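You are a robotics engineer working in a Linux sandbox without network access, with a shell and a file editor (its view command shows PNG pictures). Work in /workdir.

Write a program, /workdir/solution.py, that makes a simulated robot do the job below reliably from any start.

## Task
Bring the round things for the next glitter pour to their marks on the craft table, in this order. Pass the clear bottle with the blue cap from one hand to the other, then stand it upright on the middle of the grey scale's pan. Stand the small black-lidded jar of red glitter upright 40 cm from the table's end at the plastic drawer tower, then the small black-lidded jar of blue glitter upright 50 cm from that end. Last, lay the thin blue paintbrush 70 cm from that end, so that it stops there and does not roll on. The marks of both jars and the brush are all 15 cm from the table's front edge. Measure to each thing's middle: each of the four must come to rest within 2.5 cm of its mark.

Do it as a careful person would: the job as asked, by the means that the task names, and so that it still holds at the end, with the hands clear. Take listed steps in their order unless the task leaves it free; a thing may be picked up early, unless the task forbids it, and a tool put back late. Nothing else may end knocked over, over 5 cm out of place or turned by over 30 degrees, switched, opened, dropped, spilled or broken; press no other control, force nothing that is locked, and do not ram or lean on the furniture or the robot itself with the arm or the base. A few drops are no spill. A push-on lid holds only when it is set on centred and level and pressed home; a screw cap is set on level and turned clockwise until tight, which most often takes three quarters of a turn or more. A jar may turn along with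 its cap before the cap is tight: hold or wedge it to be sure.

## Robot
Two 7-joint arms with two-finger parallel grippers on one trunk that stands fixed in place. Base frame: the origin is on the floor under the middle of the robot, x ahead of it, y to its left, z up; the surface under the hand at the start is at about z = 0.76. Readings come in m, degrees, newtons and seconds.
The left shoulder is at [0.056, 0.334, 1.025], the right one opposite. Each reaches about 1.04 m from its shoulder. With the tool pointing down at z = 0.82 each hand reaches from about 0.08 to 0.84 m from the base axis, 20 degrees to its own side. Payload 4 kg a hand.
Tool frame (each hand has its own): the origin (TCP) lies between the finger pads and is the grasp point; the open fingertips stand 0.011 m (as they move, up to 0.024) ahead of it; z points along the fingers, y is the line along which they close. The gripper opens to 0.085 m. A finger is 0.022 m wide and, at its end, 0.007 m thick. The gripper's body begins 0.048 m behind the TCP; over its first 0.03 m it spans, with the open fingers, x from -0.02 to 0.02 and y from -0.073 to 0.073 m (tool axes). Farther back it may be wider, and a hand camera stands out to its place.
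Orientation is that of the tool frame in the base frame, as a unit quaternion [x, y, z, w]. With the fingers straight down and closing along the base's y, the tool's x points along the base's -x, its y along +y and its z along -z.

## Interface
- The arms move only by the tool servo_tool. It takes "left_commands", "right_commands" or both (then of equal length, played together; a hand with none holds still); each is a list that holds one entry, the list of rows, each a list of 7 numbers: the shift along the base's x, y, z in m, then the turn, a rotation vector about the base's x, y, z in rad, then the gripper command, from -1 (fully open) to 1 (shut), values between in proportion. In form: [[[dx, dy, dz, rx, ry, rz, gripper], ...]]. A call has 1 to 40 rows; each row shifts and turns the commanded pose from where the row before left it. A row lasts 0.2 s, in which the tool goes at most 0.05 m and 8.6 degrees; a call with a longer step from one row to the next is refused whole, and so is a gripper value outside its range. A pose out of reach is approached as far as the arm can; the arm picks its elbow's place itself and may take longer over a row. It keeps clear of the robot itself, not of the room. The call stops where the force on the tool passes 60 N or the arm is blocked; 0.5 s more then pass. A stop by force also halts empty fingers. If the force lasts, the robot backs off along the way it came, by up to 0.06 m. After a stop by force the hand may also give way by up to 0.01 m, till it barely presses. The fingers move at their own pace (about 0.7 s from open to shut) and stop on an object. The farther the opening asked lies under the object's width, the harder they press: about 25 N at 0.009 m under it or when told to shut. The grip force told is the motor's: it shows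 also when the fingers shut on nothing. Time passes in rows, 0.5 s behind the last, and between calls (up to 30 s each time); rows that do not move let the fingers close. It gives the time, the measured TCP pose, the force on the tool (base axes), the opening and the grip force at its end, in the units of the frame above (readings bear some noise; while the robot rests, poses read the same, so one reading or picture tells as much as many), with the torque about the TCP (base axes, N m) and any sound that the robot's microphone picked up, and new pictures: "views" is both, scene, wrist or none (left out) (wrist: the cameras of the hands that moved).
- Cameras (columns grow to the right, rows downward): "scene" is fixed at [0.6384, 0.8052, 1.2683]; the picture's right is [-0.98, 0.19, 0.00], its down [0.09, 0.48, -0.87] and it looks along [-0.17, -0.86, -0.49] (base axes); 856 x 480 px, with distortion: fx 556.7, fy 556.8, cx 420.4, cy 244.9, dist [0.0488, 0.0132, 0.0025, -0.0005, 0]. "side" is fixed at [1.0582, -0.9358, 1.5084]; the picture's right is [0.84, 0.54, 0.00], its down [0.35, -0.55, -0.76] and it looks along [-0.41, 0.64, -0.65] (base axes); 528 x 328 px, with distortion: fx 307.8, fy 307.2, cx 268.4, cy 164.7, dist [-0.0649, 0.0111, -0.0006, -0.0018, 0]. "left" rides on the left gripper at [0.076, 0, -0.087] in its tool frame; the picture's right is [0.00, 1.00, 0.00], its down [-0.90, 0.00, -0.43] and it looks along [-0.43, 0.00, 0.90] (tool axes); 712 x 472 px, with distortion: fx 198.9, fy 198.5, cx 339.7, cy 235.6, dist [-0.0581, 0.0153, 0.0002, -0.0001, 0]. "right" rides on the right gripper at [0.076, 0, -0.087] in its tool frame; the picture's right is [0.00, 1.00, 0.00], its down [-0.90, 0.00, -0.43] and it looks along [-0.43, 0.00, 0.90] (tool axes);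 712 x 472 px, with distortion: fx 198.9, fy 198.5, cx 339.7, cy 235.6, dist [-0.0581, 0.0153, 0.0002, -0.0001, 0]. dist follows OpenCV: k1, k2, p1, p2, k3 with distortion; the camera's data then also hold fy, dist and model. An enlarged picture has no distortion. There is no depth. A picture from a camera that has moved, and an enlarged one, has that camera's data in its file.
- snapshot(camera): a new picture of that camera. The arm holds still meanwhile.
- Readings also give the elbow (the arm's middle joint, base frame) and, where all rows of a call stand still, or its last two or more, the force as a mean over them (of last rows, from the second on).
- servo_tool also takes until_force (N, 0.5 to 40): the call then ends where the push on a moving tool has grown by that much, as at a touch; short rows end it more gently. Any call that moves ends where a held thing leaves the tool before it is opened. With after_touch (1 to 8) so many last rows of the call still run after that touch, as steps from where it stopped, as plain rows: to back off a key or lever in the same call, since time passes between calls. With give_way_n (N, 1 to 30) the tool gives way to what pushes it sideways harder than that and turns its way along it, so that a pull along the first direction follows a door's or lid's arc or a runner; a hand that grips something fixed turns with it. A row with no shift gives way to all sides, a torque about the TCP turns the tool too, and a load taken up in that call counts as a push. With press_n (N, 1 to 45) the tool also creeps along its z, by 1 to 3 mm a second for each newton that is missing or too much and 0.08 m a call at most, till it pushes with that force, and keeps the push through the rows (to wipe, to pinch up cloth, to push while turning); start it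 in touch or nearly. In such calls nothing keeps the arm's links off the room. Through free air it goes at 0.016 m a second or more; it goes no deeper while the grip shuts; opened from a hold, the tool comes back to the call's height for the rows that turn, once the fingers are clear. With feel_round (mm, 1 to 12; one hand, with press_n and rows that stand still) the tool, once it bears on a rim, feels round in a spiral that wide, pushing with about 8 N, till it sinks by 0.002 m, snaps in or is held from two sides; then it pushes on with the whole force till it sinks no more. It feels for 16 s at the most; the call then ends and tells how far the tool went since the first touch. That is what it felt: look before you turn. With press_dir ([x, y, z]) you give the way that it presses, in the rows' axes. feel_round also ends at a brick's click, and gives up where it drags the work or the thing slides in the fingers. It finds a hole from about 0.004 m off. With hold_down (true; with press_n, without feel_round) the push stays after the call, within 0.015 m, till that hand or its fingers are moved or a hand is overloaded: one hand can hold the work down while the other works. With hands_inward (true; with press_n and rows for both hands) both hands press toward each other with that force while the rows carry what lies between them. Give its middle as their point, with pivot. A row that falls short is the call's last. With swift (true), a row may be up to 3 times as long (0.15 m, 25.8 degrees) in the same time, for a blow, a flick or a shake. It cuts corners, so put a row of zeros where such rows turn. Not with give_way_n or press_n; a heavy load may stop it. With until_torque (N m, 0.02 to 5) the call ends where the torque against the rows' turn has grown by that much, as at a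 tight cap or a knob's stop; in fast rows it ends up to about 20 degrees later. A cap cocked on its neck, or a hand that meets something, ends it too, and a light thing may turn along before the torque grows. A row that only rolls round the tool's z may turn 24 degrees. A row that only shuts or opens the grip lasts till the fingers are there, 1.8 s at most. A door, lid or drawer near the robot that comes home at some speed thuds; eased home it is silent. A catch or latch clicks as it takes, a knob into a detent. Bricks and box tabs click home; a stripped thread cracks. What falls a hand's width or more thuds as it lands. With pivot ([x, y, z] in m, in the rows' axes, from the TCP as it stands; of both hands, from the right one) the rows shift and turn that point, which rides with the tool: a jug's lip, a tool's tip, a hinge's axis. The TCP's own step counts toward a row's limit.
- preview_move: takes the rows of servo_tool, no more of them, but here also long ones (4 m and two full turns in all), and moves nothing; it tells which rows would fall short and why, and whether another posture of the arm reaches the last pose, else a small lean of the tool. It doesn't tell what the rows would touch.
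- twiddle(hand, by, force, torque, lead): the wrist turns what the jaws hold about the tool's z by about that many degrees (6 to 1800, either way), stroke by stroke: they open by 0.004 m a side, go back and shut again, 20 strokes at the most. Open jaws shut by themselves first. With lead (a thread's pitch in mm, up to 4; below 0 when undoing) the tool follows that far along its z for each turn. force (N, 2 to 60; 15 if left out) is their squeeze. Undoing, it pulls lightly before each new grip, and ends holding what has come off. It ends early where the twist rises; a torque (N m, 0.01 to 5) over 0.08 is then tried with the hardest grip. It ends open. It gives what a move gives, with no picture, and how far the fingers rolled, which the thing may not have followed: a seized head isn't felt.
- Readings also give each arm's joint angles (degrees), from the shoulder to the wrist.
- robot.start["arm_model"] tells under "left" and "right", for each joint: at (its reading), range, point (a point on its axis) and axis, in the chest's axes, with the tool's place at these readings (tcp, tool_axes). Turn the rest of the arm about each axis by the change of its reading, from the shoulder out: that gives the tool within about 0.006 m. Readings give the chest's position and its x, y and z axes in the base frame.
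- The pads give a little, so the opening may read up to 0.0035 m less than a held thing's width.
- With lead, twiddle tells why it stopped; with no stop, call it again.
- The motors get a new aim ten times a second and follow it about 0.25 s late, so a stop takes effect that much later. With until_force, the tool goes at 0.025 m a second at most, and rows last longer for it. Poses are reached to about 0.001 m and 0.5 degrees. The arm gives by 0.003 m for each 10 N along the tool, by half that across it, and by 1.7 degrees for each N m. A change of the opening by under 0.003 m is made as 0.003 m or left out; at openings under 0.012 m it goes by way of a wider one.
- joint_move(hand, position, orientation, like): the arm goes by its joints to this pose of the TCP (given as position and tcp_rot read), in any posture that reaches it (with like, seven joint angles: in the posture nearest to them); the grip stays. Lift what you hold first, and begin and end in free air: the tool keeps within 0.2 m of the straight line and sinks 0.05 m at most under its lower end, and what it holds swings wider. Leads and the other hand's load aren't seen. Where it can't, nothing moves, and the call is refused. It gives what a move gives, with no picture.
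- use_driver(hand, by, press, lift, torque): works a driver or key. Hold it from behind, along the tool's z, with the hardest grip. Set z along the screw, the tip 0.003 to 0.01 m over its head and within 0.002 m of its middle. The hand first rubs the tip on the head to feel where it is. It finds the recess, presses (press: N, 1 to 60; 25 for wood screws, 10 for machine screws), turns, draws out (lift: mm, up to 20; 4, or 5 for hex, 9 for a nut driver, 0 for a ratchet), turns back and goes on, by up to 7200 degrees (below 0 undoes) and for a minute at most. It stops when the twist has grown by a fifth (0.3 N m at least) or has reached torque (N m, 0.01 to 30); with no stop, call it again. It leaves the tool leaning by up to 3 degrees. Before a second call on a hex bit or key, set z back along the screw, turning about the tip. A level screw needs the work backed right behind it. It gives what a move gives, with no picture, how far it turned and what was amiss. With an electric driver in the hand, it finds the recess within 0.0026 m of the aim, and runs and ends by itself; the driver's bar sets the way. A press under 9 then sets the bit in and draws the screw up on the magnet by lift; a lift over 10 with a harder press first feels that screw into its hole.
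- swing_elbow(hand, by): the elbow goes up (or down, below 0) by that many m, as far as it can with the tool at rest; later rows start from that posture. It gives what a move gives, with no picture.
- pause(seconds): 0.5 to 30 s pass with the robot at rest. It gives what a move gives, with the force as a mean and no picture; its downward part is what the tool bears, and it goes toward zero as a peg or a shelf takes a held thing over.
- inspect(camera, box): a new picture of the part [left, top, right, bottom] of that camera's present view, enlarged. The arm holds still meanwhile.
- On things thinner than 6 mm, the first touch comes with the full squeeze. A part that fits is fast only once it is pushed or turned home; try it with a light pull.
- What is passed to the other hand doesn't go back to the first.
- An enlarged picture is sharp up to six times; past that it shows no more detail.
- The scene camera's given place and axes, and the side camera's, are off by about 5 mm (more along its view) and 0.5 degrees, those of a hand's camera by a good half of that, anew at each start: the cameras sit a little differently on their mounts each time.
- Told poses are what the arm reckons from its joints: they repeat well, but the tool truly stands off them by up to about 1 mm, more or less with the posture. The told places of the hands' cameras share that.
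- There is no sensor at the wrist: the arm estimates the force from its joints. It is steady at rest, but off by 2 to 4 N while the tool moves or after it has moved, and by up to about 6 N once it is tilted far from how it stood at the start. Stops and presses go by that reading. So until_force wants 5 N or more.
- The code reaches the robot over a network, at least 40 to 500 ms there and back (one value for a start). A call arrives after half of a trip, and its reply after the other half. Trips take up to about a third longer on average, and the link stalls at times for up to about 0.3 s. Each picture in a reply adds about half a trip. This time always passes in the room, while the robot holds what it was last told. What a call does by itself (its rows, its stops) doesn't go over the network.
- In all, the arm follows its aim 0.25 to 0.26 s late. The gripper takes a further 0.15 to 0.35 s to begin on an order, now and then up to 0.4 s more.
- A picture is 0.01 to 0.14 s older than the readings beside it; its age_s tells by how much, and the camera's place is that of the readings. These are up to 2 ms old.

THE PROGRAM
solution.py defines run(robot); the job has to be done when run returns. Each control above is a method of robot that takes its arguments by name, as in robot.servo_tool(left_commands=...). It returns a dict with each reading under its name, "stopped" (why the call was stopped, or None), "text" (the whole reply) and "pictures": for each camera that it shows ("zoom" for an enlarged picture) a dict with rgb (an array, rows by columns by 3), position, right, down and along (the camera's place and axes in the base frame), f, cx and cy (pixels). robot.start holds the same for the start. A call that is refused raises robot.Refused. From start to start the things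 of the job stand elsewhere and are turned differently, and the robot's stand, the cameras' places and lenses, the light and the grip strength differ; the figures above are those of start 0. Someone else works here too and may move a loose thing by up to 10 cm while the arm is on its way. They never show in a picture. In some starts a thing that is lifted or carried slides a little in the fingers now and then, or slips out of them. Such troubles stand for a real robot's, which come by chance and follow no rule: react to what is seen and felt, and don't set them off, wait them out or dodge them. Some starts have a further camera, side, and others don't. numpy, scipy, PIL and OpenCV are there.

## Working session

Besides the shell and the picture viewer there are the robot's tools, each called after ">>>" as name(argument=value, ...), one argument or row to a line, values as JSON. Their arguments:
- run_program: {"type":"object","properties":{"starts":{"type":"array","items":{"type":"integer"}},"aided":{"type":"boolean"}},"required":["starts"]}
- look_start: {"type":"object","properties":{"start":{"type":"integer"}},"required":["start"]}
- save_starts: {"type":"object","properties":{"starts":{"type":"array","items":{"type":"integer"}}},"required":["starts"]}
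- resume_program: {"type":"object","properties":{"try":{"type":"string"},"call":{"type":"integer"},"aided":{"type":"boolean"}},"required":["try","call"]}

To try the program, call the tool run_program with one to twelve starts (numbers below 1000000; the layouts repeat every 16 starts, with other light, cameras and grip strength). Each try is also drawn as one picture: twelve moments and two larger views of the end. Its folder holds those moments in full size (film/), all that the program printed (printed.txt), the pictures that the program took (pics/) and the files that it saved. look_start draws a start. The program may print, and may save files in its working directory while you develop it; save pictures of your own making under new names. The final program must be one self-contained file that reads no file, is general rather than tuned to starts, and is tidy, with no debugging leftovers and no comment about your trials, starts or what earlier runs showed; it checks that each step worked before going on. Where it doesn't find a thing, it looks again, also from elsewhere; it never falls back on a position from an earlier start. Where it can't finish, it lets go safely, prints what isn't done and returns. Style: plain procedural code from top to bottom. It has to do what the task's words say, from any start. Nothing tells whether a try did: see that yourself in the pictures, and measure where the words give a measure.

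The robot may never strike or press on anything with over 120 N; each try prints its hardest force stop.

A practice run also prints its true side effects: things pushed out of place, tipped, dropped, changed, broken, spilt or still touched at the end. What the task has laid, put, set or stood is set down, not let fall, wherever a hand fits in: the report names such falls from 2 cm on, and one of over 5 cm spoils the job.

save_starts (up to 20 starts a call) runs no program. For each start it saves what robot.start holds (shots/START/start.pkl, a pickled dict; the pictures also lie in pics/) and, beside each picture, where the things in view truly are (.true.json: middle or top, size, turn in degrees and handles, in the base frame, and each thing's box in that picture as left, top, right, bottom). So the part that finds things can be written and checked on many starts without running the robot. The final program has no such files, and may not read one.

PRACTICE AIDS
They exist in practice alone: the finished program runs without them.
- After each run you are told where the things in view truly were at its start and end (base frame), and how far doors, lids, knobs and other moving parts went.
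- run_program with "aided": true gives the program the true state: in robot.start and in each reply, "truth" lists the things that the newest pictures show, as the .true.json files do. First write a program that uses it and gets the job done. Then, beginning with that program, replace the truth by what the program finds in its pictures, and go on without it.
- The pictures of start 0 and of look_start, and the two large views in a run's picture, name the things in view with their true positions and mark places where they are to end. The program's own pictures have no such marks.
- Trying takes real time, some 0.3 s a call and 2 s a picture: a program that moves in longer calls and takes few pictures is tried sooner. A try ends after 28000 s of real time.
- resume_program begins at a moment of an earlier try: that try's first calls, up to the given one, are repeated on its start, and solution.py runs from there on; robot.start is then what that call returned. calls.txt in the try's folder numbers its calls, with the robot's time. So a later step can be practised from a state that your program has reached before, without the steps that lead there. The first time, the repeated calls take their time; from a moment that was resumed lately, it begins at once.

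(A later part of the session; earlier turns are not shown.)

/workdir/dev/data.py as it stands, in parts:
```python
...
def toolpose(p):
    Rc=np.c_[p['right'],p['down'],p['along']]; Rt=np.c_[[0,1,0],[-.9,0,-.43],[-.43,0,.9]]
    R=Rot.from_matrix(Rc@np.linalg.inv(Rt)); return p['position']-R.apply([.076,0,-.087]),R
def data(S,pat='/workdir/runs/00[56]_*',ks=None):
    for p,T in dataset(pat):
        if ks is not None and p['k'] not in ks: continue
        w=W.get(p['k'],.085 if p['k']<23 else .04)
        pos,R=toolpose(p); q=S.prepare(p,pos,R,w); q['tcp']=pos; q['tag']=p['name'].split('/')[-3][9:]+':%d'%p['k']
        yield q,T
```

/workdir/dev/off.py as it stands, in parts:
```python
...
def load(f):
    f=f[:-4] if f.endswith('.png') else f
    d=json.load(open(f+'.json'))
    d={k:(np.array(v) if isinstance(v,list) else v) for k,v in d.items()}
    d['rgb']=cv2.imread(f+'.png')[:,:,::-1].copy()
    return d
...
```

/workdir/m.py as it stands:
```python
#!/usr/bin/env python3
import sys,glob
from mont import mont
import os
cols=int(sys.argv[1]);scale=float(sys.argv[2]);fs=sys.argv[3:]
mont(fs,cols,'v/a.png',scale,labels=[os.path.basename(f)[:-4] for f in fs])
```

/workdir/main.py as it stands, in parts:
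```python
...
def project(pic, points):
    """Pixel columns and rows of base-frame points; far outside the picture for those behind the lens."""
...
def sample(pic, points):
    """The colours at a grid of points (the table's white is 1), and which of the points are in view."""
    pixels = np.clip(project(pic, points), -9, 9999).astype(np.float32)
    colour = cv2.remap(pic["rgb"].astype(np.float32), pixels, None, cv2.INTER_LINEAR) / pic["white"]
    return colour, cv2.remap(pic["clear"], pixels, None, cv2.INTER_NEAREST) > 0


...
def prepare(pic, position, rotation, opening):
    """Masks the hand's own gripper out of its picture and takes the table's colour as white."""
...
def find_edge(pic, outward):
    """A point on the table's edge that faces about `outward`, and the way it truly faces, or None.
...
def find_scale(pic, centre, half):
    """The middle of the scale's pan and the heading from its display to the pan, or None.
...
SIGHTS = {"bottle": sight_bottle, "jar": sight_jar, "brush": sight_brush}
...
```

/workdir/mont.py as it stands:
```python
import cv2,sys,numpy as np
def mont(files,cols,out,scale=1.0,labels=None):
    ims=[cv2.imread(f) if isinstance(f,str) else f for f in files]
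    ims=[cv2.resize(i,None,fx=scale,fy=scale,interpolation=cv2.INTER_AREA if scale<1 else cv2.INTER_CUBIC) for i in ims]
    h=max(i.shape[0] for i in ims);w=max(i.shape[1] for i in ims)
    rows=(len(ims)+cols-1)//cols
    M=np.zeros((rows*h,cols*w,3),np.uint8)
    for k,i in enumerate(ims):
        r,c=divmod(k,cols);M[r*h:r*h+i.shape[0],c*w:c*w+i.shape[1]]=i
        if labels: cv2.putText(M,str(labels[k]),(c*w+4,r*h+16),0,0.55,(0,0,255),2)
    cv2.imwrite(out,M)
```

```bash
cd /workdir && cat > lg.sh <<'E'
#!/bin/sh
sed 's/  */ /g; s/ F \[[^]]*\]//; s/np.float64//g' /workdir/runs/$1/log.txt | cut -c1-${4:-170} | sed -n "${2:-1},${3:-400}p"
E
chmod +x lg.sh; ./lg.sh 008_start30 1 22; echo; ./lg.sh 008_start25 | grep -n "" | sed -n 38,80p; echo; ./lg.sh 008_start23 | grep -n -B8 -A16 RAISED | head -40; python3 m.py 3 0.8 $(ls runs/008_start30/pics/*_left.png | sed -n 2,7p)
```

```text
1.4 move left [0.487 0.241 1.08 ] [-180. 90.] j [-17 22 -43 78 15 85 154] w 0.0852 
2.8 move left [0.47 0.36 1.079] [-156. 90.] j [-31 17 -36 84 10 82 150] w 0.0852 
2.8 park left [0.47 0.36 1.079] [-156. 90.] j [-31 17 -36 84 10 82 150] w 0.0852 
18.8 move right [ 0.47 -0.36 1.08] [156. 90.] j [-34 18 -41 83 12 83 149] w 0.0852 
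18.8 park right [ 0.47 -0.36 1.08] [156. 90.] j [-34 18 -41 83 12 83 149] w 0.0852 
20.4 move left [0.47 0.55 1.08] [-132. 90.] j [-45 24 -26 73 10 86 152] w 0.0852 
 find_edge (<pic>,180) -> ([0.4118, 0.5019],179.786)
 find_edge (<pic>,90) -> None
25.9 move left [0.47 0.55 1.081] [48. 90.] j [-22 21 10 74 -4 85 -16] w 0.0852 
 find_edge (<pic>,180) -> ([0.4065, 0.527],179.622)
 find_edge (<pic>,90) -> ([0.5209, 0.7485],89.291)
31.6 move left [0.47 0.451 1.08 ] [-145. 90.] j [-36 18 -27 80 8 83 154] w 0.0852 
 find_edge (<pic>,180) -> ([0.4116, 0.4229],179.825)
 find_edge (<pic>,90) -> None
37.2 move left [0.47 0.449 1.081] [36. 90.] j [-14 16 4 82 -1 82 -18] w 0.0852 
 find_edge (<pic>,180) -> ([0.4068, 0.5143],179.657)
 find_edge (<pic>,90) -> None
42.1 move left [0.421 0.649 1.081] [-119. 90.] j [-53 25 -20 70 8 86 154] w 0.0852 
 find_edge (<pic>,180) -> ([0.4084, 0.5524],180.026)
 find_edge (<pic>,90) -> None
47.7 move left [0.42 0.651 1.081] [61. 90.] j [-31 24 17 70 -7 87 -13] w 0.0852 
 find_edge (<pic>,180) -> ([0.4049, 0.5498],179.432)

38:66.7 set_opening left [ 0.538 -0.004 0.848] [-75. 20.] j [ -4 57 -15 113 75 -54 -7] w 0.0571 
39:68.0 set_opening right [ 0.539 -0.008 0.945] [105. 84.] j [ 18 42 -26 67 12 71 64] w 0.0621 
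40:69.2 move right [ 0.538 -0.008 1.005] [105. 84.] j [ 19 40 -26 60 11 81 64] w 0.0621 
41:71.4 move right [ 0.54 -0.157 1.05 ] [105. 84.] j [ 1 30 -28 69 8 82 79] w 0.0621 
42:74.1 move right [ 0.548 -0.15 1.08 ] [180. 90.] j [ 0 35 -43 60 23 92 144] w 0.0621 
43: find_scale (<pic>,[0.8162, 0.2178],0.130) -> ([0.7962, 0.2068],0)
44: route (,[0.5383, -0.0047],[0.6162, 0.2178],0.074) -> ([0.6162, 0.2178])
45:77.5 move left [0.617 0.219 0.847] [-55. 20.] j [-23 56 -7 113 79 -62 -10] w 0.0571 
46: rest {'left': {'width': 0.0571, 'rest': (0.8130000000000001)}}
47:78.8 move left [0.676 0.218 0.848] [-39. 20.] j [-17 56 -10 115 52 -58 -2] w 0.0571 
48: rest {'left': {'width': 0.0571, 'rest': (0.8130000000000001)}}
49:80.3 move left [0.735 0.217 0.847] [-22. 20.] j [ -7 56 -10 113 22 -57 4] w 0.0571 
50:81.8 move left [0.814 0.219 0.847] [ 0. 20.] j [ 10 59 -5 99 -18 -50 12] w 0.0571 
51:83.6 move left [0.814 0.218 0.833] [ 0. 20.] j [ 10 61 -5 99 -18 -52 11] w 0.0571 stopped in row 6 (left hand): the force on the tool changed by as much as was asked; the
52:84.8 set_opening left [0.814 0.218 0.833] [ 0. 20.] j [ 10 61 -5 99 -18 -51 11] w 0.0853 
53:85.6 set_opening left [0.814 0.218 0.833] [ 0. 20.] j [ 10 61 -5 99 -18 -51 11] w 0.0853 
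54:87.0 move left [0.743 0.218 0.863] [ 0. 20.] j [ 12 54 -6 113 -19 -59 9] w 0.0853 
55:89.5 move left [0.717 0.218 1. ] [-0. 50.] j [ 42 33 46 93 -41 25 22] w 0.0853 
56: find_scale (<pic>,[0.8162, 0.2178],0.060) -> ([0.8102, 0.2228],0)
57: sight (,left,bottle,[0.8102, 0.2228],0.130) -> {xy:[0.8232, 0.2218],foot:0.778,kind:bottle}
58:91.0 set_opening left [0.717 0.218 0.999] [-0. 50.] j [ 42 33 45 93 -41 25 22] w 0.0853 
59:92.2 move left [0.716 0.218 1.059] [-0. 50.] j [ 46 30 52 87 -35 34 16] w 0.0853 
60:93.0 move left [0.717 0.217 1.08 ] [-0. 50.] j [ 46 30 53 85 -33 38 14] w 0.0853 
61:94.7 move left [0.549 0.218 1.08 ] [-0. 50.] j [ 97 10 87 113 -2 27 -11] w 0.0853 
62:104.3 move left [0.47 0.36 1.08] [-156. 90.] j [-32 18 -38 83 11 83 150] w 0.0853 
63:104.3 park left [0.47 0.36 1.08] [-156. 90.] j [-32 18 -38 83 11 83 150] w 0.0853 
64:106.1 move left [0.62 0.222 1.079] [-171. 90.] j [ -2 42 -37 45 24 99 148] w 0.0853 
65: search (,left,bottle) -> {xy:[0.8272, 0.2159],foot:0.778,kind:bottle}
66:108.7 set_opening left [0.62 0.222 1.079] [-171. 90.] j [ -3 42 -37 45 24 99 148] w 0.0705 
67:move (,left,[0.8272, 0.2159],1.018,(-8.705,65.894)) RAISED Setback('the left hand has not got to [0.83 0.22 1.02]')
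68:move (,left) RAISED Setback('the left hand has not got to [0.69 0.22 1.08]')
69:park (,left,False) RAISED Setback('the left hand has not got to [0.69 0.22 1.08]')
70:move (,left) RAISED Setback('the left hand has not got to [0.69 0.22 1.08]')
71:park (,left,False) RAISED Setback('the left hand has not got to [0.69 0.22 1.08]')
72:move (,left) RAISED Setback('the left hand has not got to [0.69 0.22 1.08]')
73:park (,left,False) RAISED Setback('the left hand has not got to [0.69 0.22 1.08]')
74:move (,left) RAISED Setback('the left hand has not got to [0.68 0.22 1.08]')
75:park (,left,False) RAISED Setback('the left hand has not got to [0.68 0.22 1.08]')

26- sight (,right,bottle,[0.5228, -0.2434],0.130) -> {xy:[0.5318, -0.2424],foot:0.760,kind:bottle}
27-57.1 move right [ 0.532 -0.243 0.944] [11. 84.] j [ 7 25 -5 95 3 54 -2] w 0.0705 
28- sight (,right,bottle,[0.5318, -0.2424],0.130) -> {xy:[0.5338, -0.2424],foot:0.760,kind:bottle}
29-59.9 move right [ 0.533 -0.243 0.913] [11. 84.] j [ 7 27 -5 98 2 49 -1] w 0.0705 
30- sight (,right,bottle,[0.5338, -0.2424],0.130) -> {xy:[0.5348, -0.2424],foot:0.760,kind:bottle}
31-63.1 set_opening right [ 0.533 -0.243 0.913] [11. 84.] j [ 7 27 -5 98 2 49 -1] w 0.0313 
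32-64.5 move right [ 0.534 -0.243 0.945] [11. 84.] j [ 7 25 -5 95 2 54 -1] w 0.0313 
33- route (,[0.5335, -0.2426],[0.4417, 0.0386],0.074) -> ([0.4417, 0.0386])
34:move (,right,[0.4417, 0.0386]) RAISED Setback('it has slipped from the right hand')
35-68.5 set_opening right [ 0.474 -0.06 0.945] [72. 84.] j [ 16 29 -23 90 9 58 32] w 0.0299 
36-70.2 move right [ 0.474 -0.06 1.005] [72. 84.] j [ 15 26 -24 84 7 68 34] w 0.0299 
37-71.5 move right [ 0.474 -0.061 1.08 ] [72. 84.] j [ 15 24 -24 73 6 80 34] w 0.0299 
38-73.6 move left [0.47 0.36 1.08] [-75. 20.] j [-42 30 1 99 123 -97 -43] w 0.0853 
39-73.6 park left [0.47 0.36 1.08] [-75. 20.] j [-42 30 1 99 123 -97 -43] w 0.0853 
40-77.2 move right [ 0.38 -0.06 1.08] [180. 90.] j [ 6 21 -49 82 16 84 125] w 0.0299 
41-81.6 move right [ 0.472 -0.2 1.081] [178. 90.] j [-14 22 -46 79 16 85 146] w 0.0299 
42- search (,right,bottle) -> {xy:[0.4838, -0.1264],foot:0.760,kind:bottle}
43-85.8 set_opening right [ 0.471 -0.2 1.081] [178. 90.] j [-13 22 -46 79 16 85 146] w 0.0699 
44-90.6 move right [ 0.484 -0.125 1. ] [26. 84.] j [ 17 21 -13 90 5 64 -4] w 0.0699 
45-91.7 move right [ 0.483 -0.126 1. ] [26. 84.] j [ 17 21 -13 91 6 63 -5] w 0.0699 
46- sight (,right,bottle,[0.4838, -0.1264],0.130) -> {xy:[0.4918, -0.1184],foot:0.760,kind:bottle}
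47-93.8 move right [ 0.492 -0.118 0.945] [26. 84.] j [ 17 26 -12 94 6 55 -5] w 0.0699 
48- sight (,right,bottle,[0.4918, -0.1184],0.130) -> {xy:[0.4928, -0.1184],foot:0.760,kind:bottle}
49-96.6 move right [ 0.492 -0.118 0.912] [26. 84.] j [ 17 28 -12 98 7 49 -6] w 0.0699 
50- sight (,right,bottle,[0.4928, -0.1184],0.130) -> {xy:[0.4938, -0.1184],foot:0.760,kind:bottle}
```

View /workdir/v/a.png

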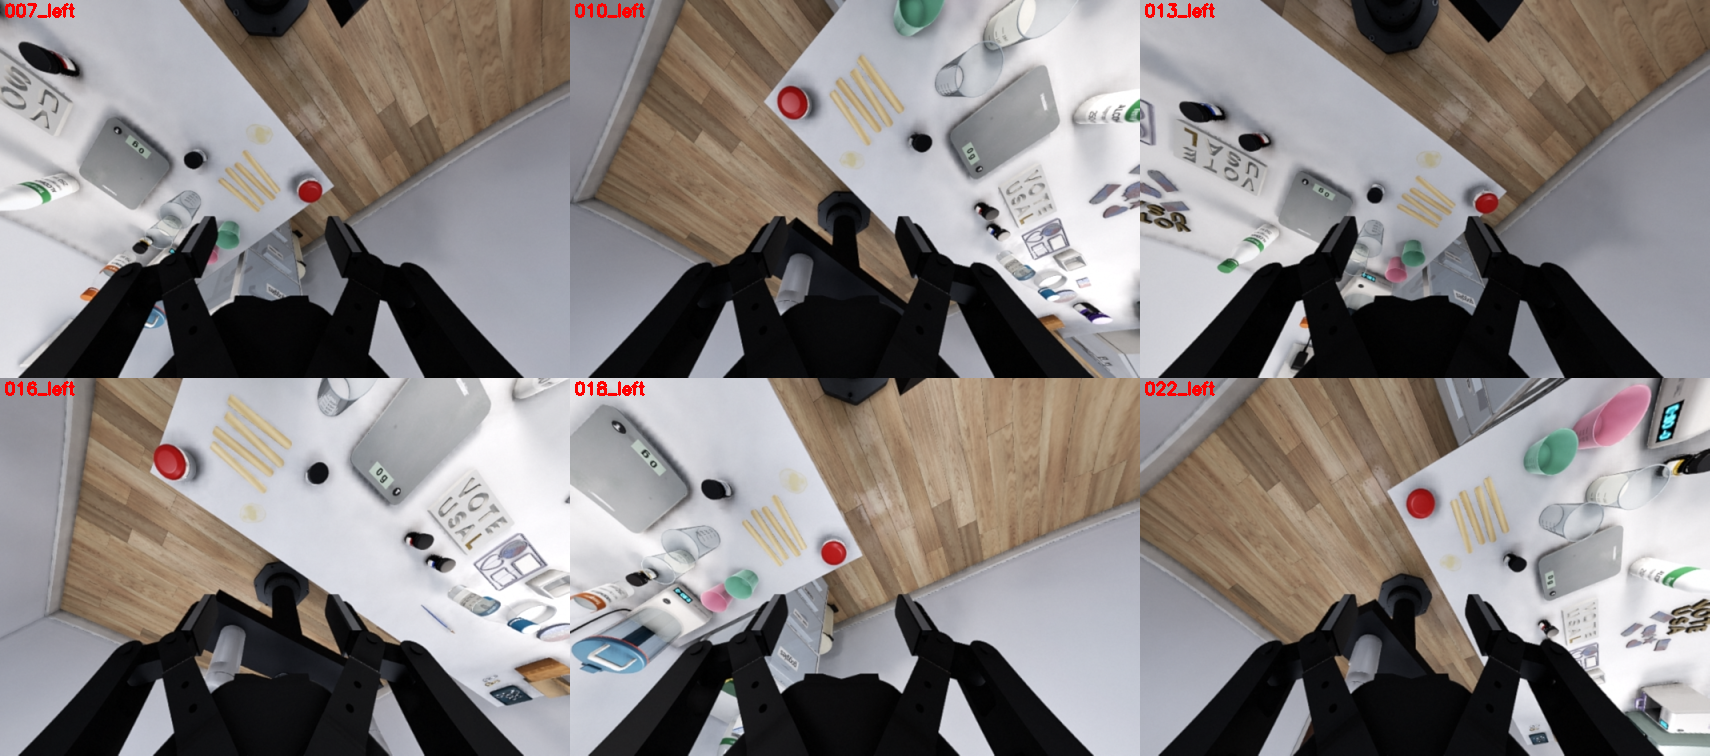

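```bash
cd /workdir && ./lg.sh 008_start25 14 38; grep -n -i "0.83\|short\|reach" runs/008_start25/calls.txt | head -5 | cut -c1-300; sed -n 52,55p runs/008_start25/calls.txt | cut -c1-250; for s in 23 28 31; do ./lg.sh 008_start$s | grep "corner\|sight (,right,bottle" | cut -c1-120; done
```

```text
21.7 move left [0.681 0.217 1.04 ] [-130. 90.] j [ 4 51 -23 30 18 101 114] w 0.0853 
 find_scale (<pic>,[0.8142, 0.2168],0.060) -> ([0.8162, 0.2178],0)
23.0 move left [0.682 0.216 1.079] [-130. 90.] j [ 7 54 -22 15 19 111 116] w 0.0853 
24.8 move left [0.549 0.217 1.079] [-130. 90.] j [ -2 29 -27 65 13 89 108] w 0.0853 
36.5 move left [0.47 0.36 1.08] [-75. 20.] j [-42 31 1 99 123 -97 -43] w 0.0853 
36.5 park left [0.47 0.36 1.08] [-75. 20.] j [-42 31 1 99 123 -97 -43] w 0.0853 
38.8 move right [ 0.568 -0.202 1.08 ] [175. 90.] j [ -4 34 -38 59 20 92 147] w 0.0853 
 search (,right,bottle) -> {xy:[0.5862, -0.1241],foot:0.760,kind:bottle}
43.2 set_opening right [ 0.568 -0.201 1.08 ] [175. 90.] j [ -4 34 -38 59 20 92 147] w 0.0705 
47.8 move right [ 0.586 -0.123 1. ] [21. 84.] j [20 33 -3 70 2 71 -1] w 0.0705 
48.6 move right [ 0.587 -0.125 1. ] [22. 84.] j [20 33 -3 70 2 71 -1] w 0.0705 
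 sight (,right,bottle,[0.5862, -0.1241],0.130) -> {xy:[0.5962, -0.1141],foot:0.760,kind:bottle}
50.2 move right [ 0.596 -0.113 0.945] [22. 84.] j [20 37 -3 74 2 64 -1] w 0.0705 
 sight (,right,bottle,[0.5962, -0.1141],0.130) -> {xy:[0.5972, -0.1141],foot:0.760,kind:bottle}
52.4 move right [ 0.597 -0.114 0.912] [22. 84.] j [20 39 -3 77 2 59 -1] w 0.0699 
 sight (,right,bottle,[0.5972, -0.1141],0.130) -> {xy:[0.5982, -0.1131],foot:0.760,kind:bottle}
54.8 set_opening right [ 0.597 -0.115 0.912] [22. 84.] j [20 39 -3 77 2 59 -1] w 0.0313 
56.0 move right [ 0.596 -0.114 0.945] [22. 84.] j [20 37 -3 74 2 64 -1] w 0.0313 
 route (,[0.5964, -0.1143],[0.5382, -0.0074],0.074) -> ([0.5382, -0.0074])
58.8 move right [ 0.54 -0.008 0.945] [105. 84.] j [ 18 42 -26 67 12 72 64] w 0.0313 
59.6 set_opening left [0.47 0.36 1.08] [-75. 20.] j [-42 31 1 99 123 -97 -43] w 0.0853 
61.9 move left [0.503 0.13 0.928] [-75. 20.] j [-19 43 -9 120 96 -64 -19] w 0.0853 
63.0 move left [0.515 0.082 0.848] [-75. 20.] j [-14 56 -12 118 85 -60 -6] w 0.0853 
64.7 move left [ 0.538 -0.004 0.848] [-75. 20.] j [ -3 57 -15 113 75 -54 -7] w 0.0853 
66.7 set_opening left [ 0.538 -0.004 0.848] [-75. 20.] j [ -4 57 -15 113 75 -54 -7] w 0.0571 
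52 92.2 s servo_tool
53 93.0 s servo_tool
54 94.7 s servo_tool
55 103.5 s joint_move
corner [0.31022538 0.69828778] 0.12574020203470582
 sight (,right,bottle,[0.5228, -0.2434],0.130) -> {xy:[0.5318, -0.2424],foot:0.760,kind:bottle}
 sight (,right,bottle,[0.5318, -0.2424],0.130) -> {xy:[0.5338, -0.2424],foot:0.760,kind:bottle}
 sight (,right,bottle,[0.5338, -0.2424],0.130) -> {xy:[0.5348, -0.2424],foot:0.760,kind:bottle}
 sight (,right,bottle,[0.4838, -0.1264],0.130) -> {xy:[0.4918, -0.1184],foot:0.760,kind:bottle}
 sight (,right,bottle,[0.4918, -0.1184],0.130) -> {xy:[0.4928, -0.1184],foot:0.760,kind:bottle}
 sight (,right,bottle,[0.4928, -0.1184],0.130) -> {xy:[0.4938, -0.1184],foot:0.760,kind:bottle}
corner [0.40718911 0.65357341] -0.23831404200232953
 sight (,right,bottle,[0.6575, -0.172],0.130) -> {xy:[0.6595, -0.166],foot:0.760,kind:bottle}
 sight (,right,bottle,[0.6595, -0.166],0.130) -> {xy:[0.6585, -0.167],foot:0.760,kind:bottle}
 sight (,right,bottle,[0.6585, -0.167],0.130) -> {xy:[0.6585, -0.167],foot:0.760,kind:bottle}
corner [0.36038545 0.74844337] 0.12428348182592686
 sight (,right,bottle,[0.397, -0.0735],0.130) -> {xy:[0.395, -0.0645],foot:0.760,kind:bottle}
 sight (,right,bottle,[0.395, -0.0645],0.130) -> {xy:[0.397, -0.0635],foot:0.760,kind:bottle}
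 sight (,right,bottle,[0.397, -0.0635],0.130) -> {xy:[0.397, -0.0635],foot:0.760,kind:bottle}
```

```bash
cd /workdir && cat > t.py <<'E'
from dev.data import *
import main as S
ims=[]
for f,w in [('008_start25/pics/000_right',.0853),('008_start23/pics/000_left',.0853),('008_start31/pics/000_right',.0853),('007_start16/pics/000_right',.0853)]:
    p=load('runs/'+f); pos,R=toolpose(p)
    im=p['rgb'][:,:,::-1]; x0,y0=int(p['cx'])-115,int(p['cy'])+15
    c=cv2.resize((255*(im[y0:y0+85,x0:x0+230]/255.)**.7).astype(np.uint8),None,fx=4,fy=4,interpolation=cv2.INTER_CUBIC)
    for s in(-1,1):
        for y in (w/2,w/2+.007):
            for x in(.011,-.011):
                u,v=S.project(p,pos+R.apply([x,s*y,.011])); cv2.circle(c,(int((u-x0+.5)*4),int((v-y0+.5)*4)),3,(0,0,255),-1)
    ims.append(c)
mont(ims,2,'v/a.png')
E
python3 t.py
```

```text
(no output)
```

View /workdir/v/a.png

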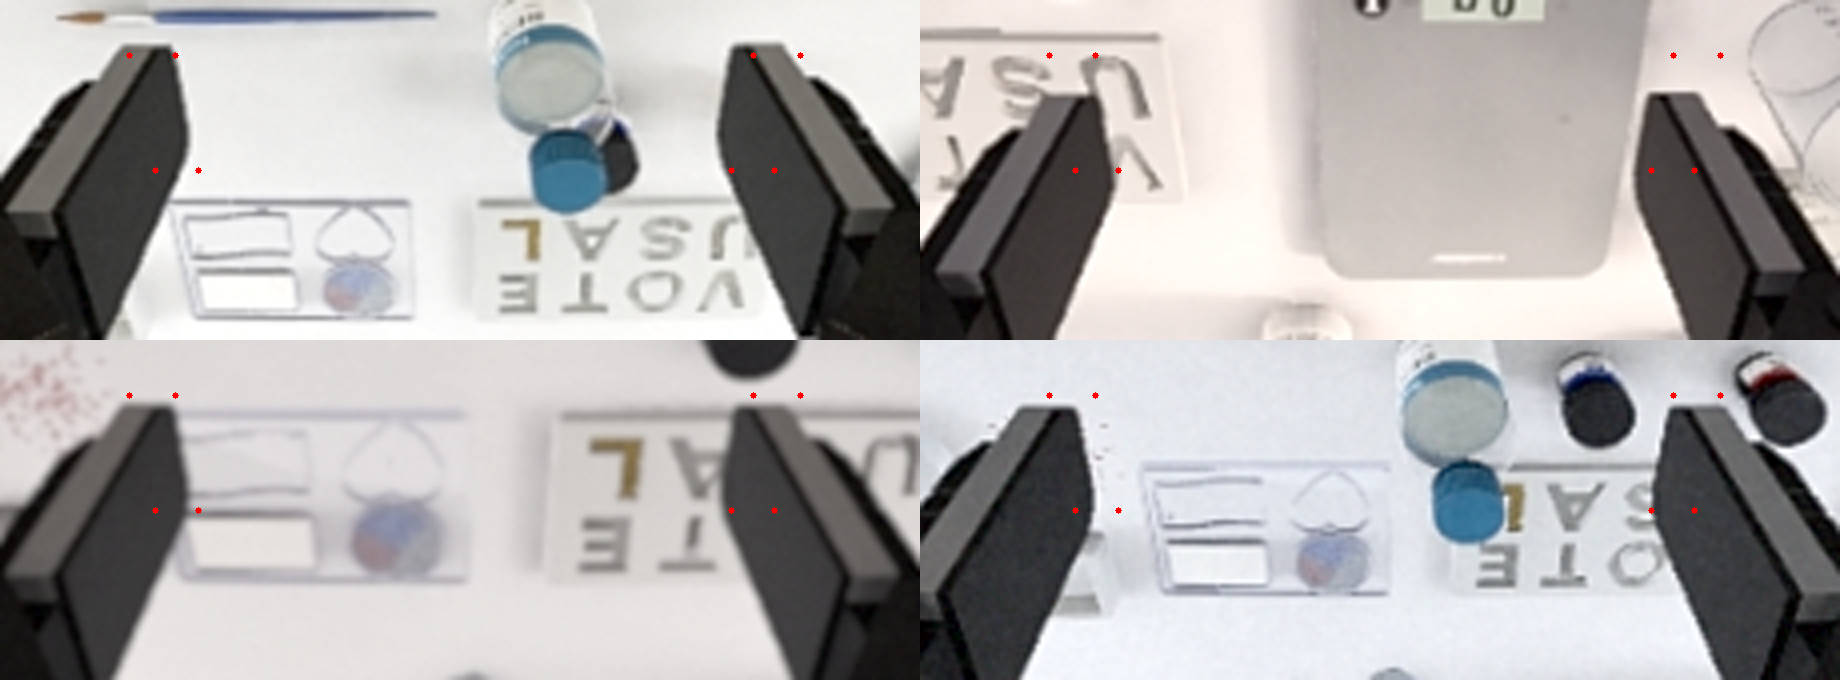

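```bash
cd /workdir && cat > t.py <<'E'
from dev.data import *
import main as S, time
def mount_error(pic,position,rotation,opening):
    gap=opening/2; m=0.001
    edges=[((0.011,gap+0.001,0.011),(0.011,gap+0.006,0.011),(m,0,m)),((0.009,gap,0.011),(-0.009,gap,0.011),(0,-m,0)),
           ((0.011,gap+0.007,0.009),(0.011,gap+0.007,0.0),(0,m,0)),((-0.011,gap,0.008),(-0.011,gap,-0.015),(0,-m,0))]
    rims=[np.vstack([(np.linspace(a,b,8)+k*np.array(out))*[1,side,1] for a,b,out in edges for side in(-1,1)]) for k in(1,-1)]
    best=np.zeros(3)
    for step in (0.001,0.00025):
        shifts=best+step*(np.indices((25,25,25)).reshape(3,-1).T-12)
        o,i=(S.sample(pic,position+rotation.apply(rim)-rotation.apply(shifts)[:,None])[0].mean(-1) for rim in rims)
        sc=(o-i).mean(1); best=shifts[sc.argmax()]
    return best,sc.max()
M={}
for s in range(16):
    d=pickle.load(open(f'shots/{s}/start.pkl','rb')); o=''
    for h in('left','right'):
        pos=np.array(d[h+'_position']);R=Rot.from_quat(d[h+'_tcp_rot'])
        p=S.prepare(d['pictures'][h],pos,R,d[h+'_width']); t=time.time(); b,sc=mount_error(p,pos,R,d[h+'_width']); M[s,h]=b
        o+='  %s %s %.2f'%(h,np.round(b*1000,1),sc)
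    print(s,o,'%.2f'%(time.time()-t))
print('mean',np.mean(list(M.values()),0)*1000,'sd',np.std(list(M.values()),0)*1000)
E={}
for p,T in data(S,ks=[0,1,2,3,4,6,14,16,23,24]):
    k=p['k']; s=int(p['tag'].split(':')[0]); h='left' if 'left' in p['name'] else 'right'
    fs=T['table front strip']['top']; fr=fs[0]-.13; en=fs[1]+.9
    job={'pan':np.array([fr+.403,en-.43]),'scale heading':0,'jars':[]}
    R=toolpose(p)[1]
    for cal in(0,1):
        q=dict(p,position=p['position']+cal*R.apply(M[s,h]))
        n={0:'resin bottle',4:'resin bottle',6:'resin bottle',2:'red glitter jar',14:'red glitter jar',16:'red glitter jar',23:'art brush',24:'art brush'}.get(k)
        if k==1: e=np.array([S.find_edge(q,180)[0][0]-fr,0])
        elif k==3: e=S.find_scale(q,job['pan'],.03)[0]-job['pan']
        else:
            c=np.array(T[n]['centre'][:2]); e=S.SIGHTS[n.split()[-1]](job,q,c,.05)['xy']-c
        if k==24 and s in(8,9): continue
        E.setdefault((k,cal),[]).append(R.inv().apply([*e,0])[:2]*1000)
for k in sorted(E): e=np.array(E[k]); print(k,'mean',e.mean(0).round(1),'sd',e.std(0).round(1),'max',np.linalg.norm(e,axis=1).max().round(1))
E
python3 t.py
```

```text
0   left [-1.  -1.5  3.8] 0.70  right [0.8 0.2 3.3] 0.59 0.57
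1   left [-0.5  0.2  7. ] 0.66  right [-0.8  0.2  4.8] 0.67 0.68
2   left [ 2.5 -1.2  2. ] 0.67  right [ 4.  -2.5 -0.8] 0.62 0.59
3   left [ 2.  -3.3 -1. ] 0.63  right [ 1.2 -2.3  1. ] 0.54 0.52
4   left [3.  2.  1.8] 0.61  right [-1.2  1.8 -1.2] 0.70 0.47
5   left [ 2.  -3.8  5.8] 0.63  right [-4.2 -2.5  7.5] 0.63 0.64
6   left [ 0.  -0.5 -0.5] 0.49  right [ 0.2 -0.2  1.2] 0.65 0.56
7   left [3.8 0.5 3.3] 0.65  right [-2.  -0.8  4.5] 0.69 0.56
8   left [-0.8  0.2  7.5] 0.61  right [-2.3  4.  -0.5] 0.78 0.52
9   left [ 3.3 -1.8 -1.2] 0.61  right [ 3.5 -0.2 -3.5] 0.64 0.54
10   left [ 2.8  2.3 -4. ] 0.53  right [ 0.   3.5 -3.5] 0.64 0.55
11   left [-1.5  2.5  3.5] 0.59  right [2.  3.5 2. ] 0.57 0.58
12   left [-1.2  0.5 13. ] 0.50  right [ 0.  -1.   5.5] 0.82 0.66
13   left [-1.8 -0.8  4. ] 0.64  right [0.  0.2 5.8] 0.44 0.55
14   left [ 0.2 -0.2  2. ] 0.76  right [-3.8  1.2  1.2] 0.51 0.56
15   left [-2.   0.   2.8] 0.63  right [ 1.5 -1.   2.5] 0.69 0.57
mean [ 0.3046875 -0.015625   2.4765625] sd [2.13026405 1.88635882 3.60357861]
(0, 0) mean [ 0.5 -3. ] sd [3.2 3.4] max 10.6
(0, 1) mean [ 1.8 -1.4] sd [2.5 1.6] max 6.1
(1, 0) mean [-0.3 -0.3] sd [2.1 1.8] max 5.6
(1, 1) mean [0. 0.] sd [1.  0.8] max 2.4
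(2, 0) mean [1.5 0.2] sd [2.7 2.6] max 5.4
(2, 1) mean [3.4 0.6] sd [1.2 1.4] max 5.0
(3, 0) mean [2.2 0.4] sd [3.9 3.2] max 6.7
(3, 1) mean [3.4 1.7] sd [2.5 2. ] max 6.4
(4, 0) mean [ 1.7 -1. ] sd [2.2 1.9] max 6.4
(4, 1) mean [ 2.9 -0.1] sd [1.  0.5] max 5.1
(6, 0) mean [ 1.6 -0.6] sd [2.8 1.8] max 5.8
(6, 1) mean [3.4 0. ] sd [1.2 0.7] max 5.4
(14, 0) mean [0.8 0.3] sd [2.2 2. ] max 5.0
(14, 1) mean [2.3 0.3] sd [0.7 0.8] max 3.4
(16, 0) mean [-0.1  0.2] sd [2.7 1.8] max 4.8
(16, 1) mean [2.2 0.1] sd [0.8 0.7] max 3.0
(23, 0) mean [ 1.2 -0.9] sd [2.3 2.1] max 5.8
(23, 1) mean [ 1.8 -0. ] sd [1.  0.4] max 2.9
(24, 0) mean [ 0.6 -0.3] sd [2.2 1.9] max 4.3
(24, 1) mean [2.  0.3] sd [1.1 0.5] max 4.2
```

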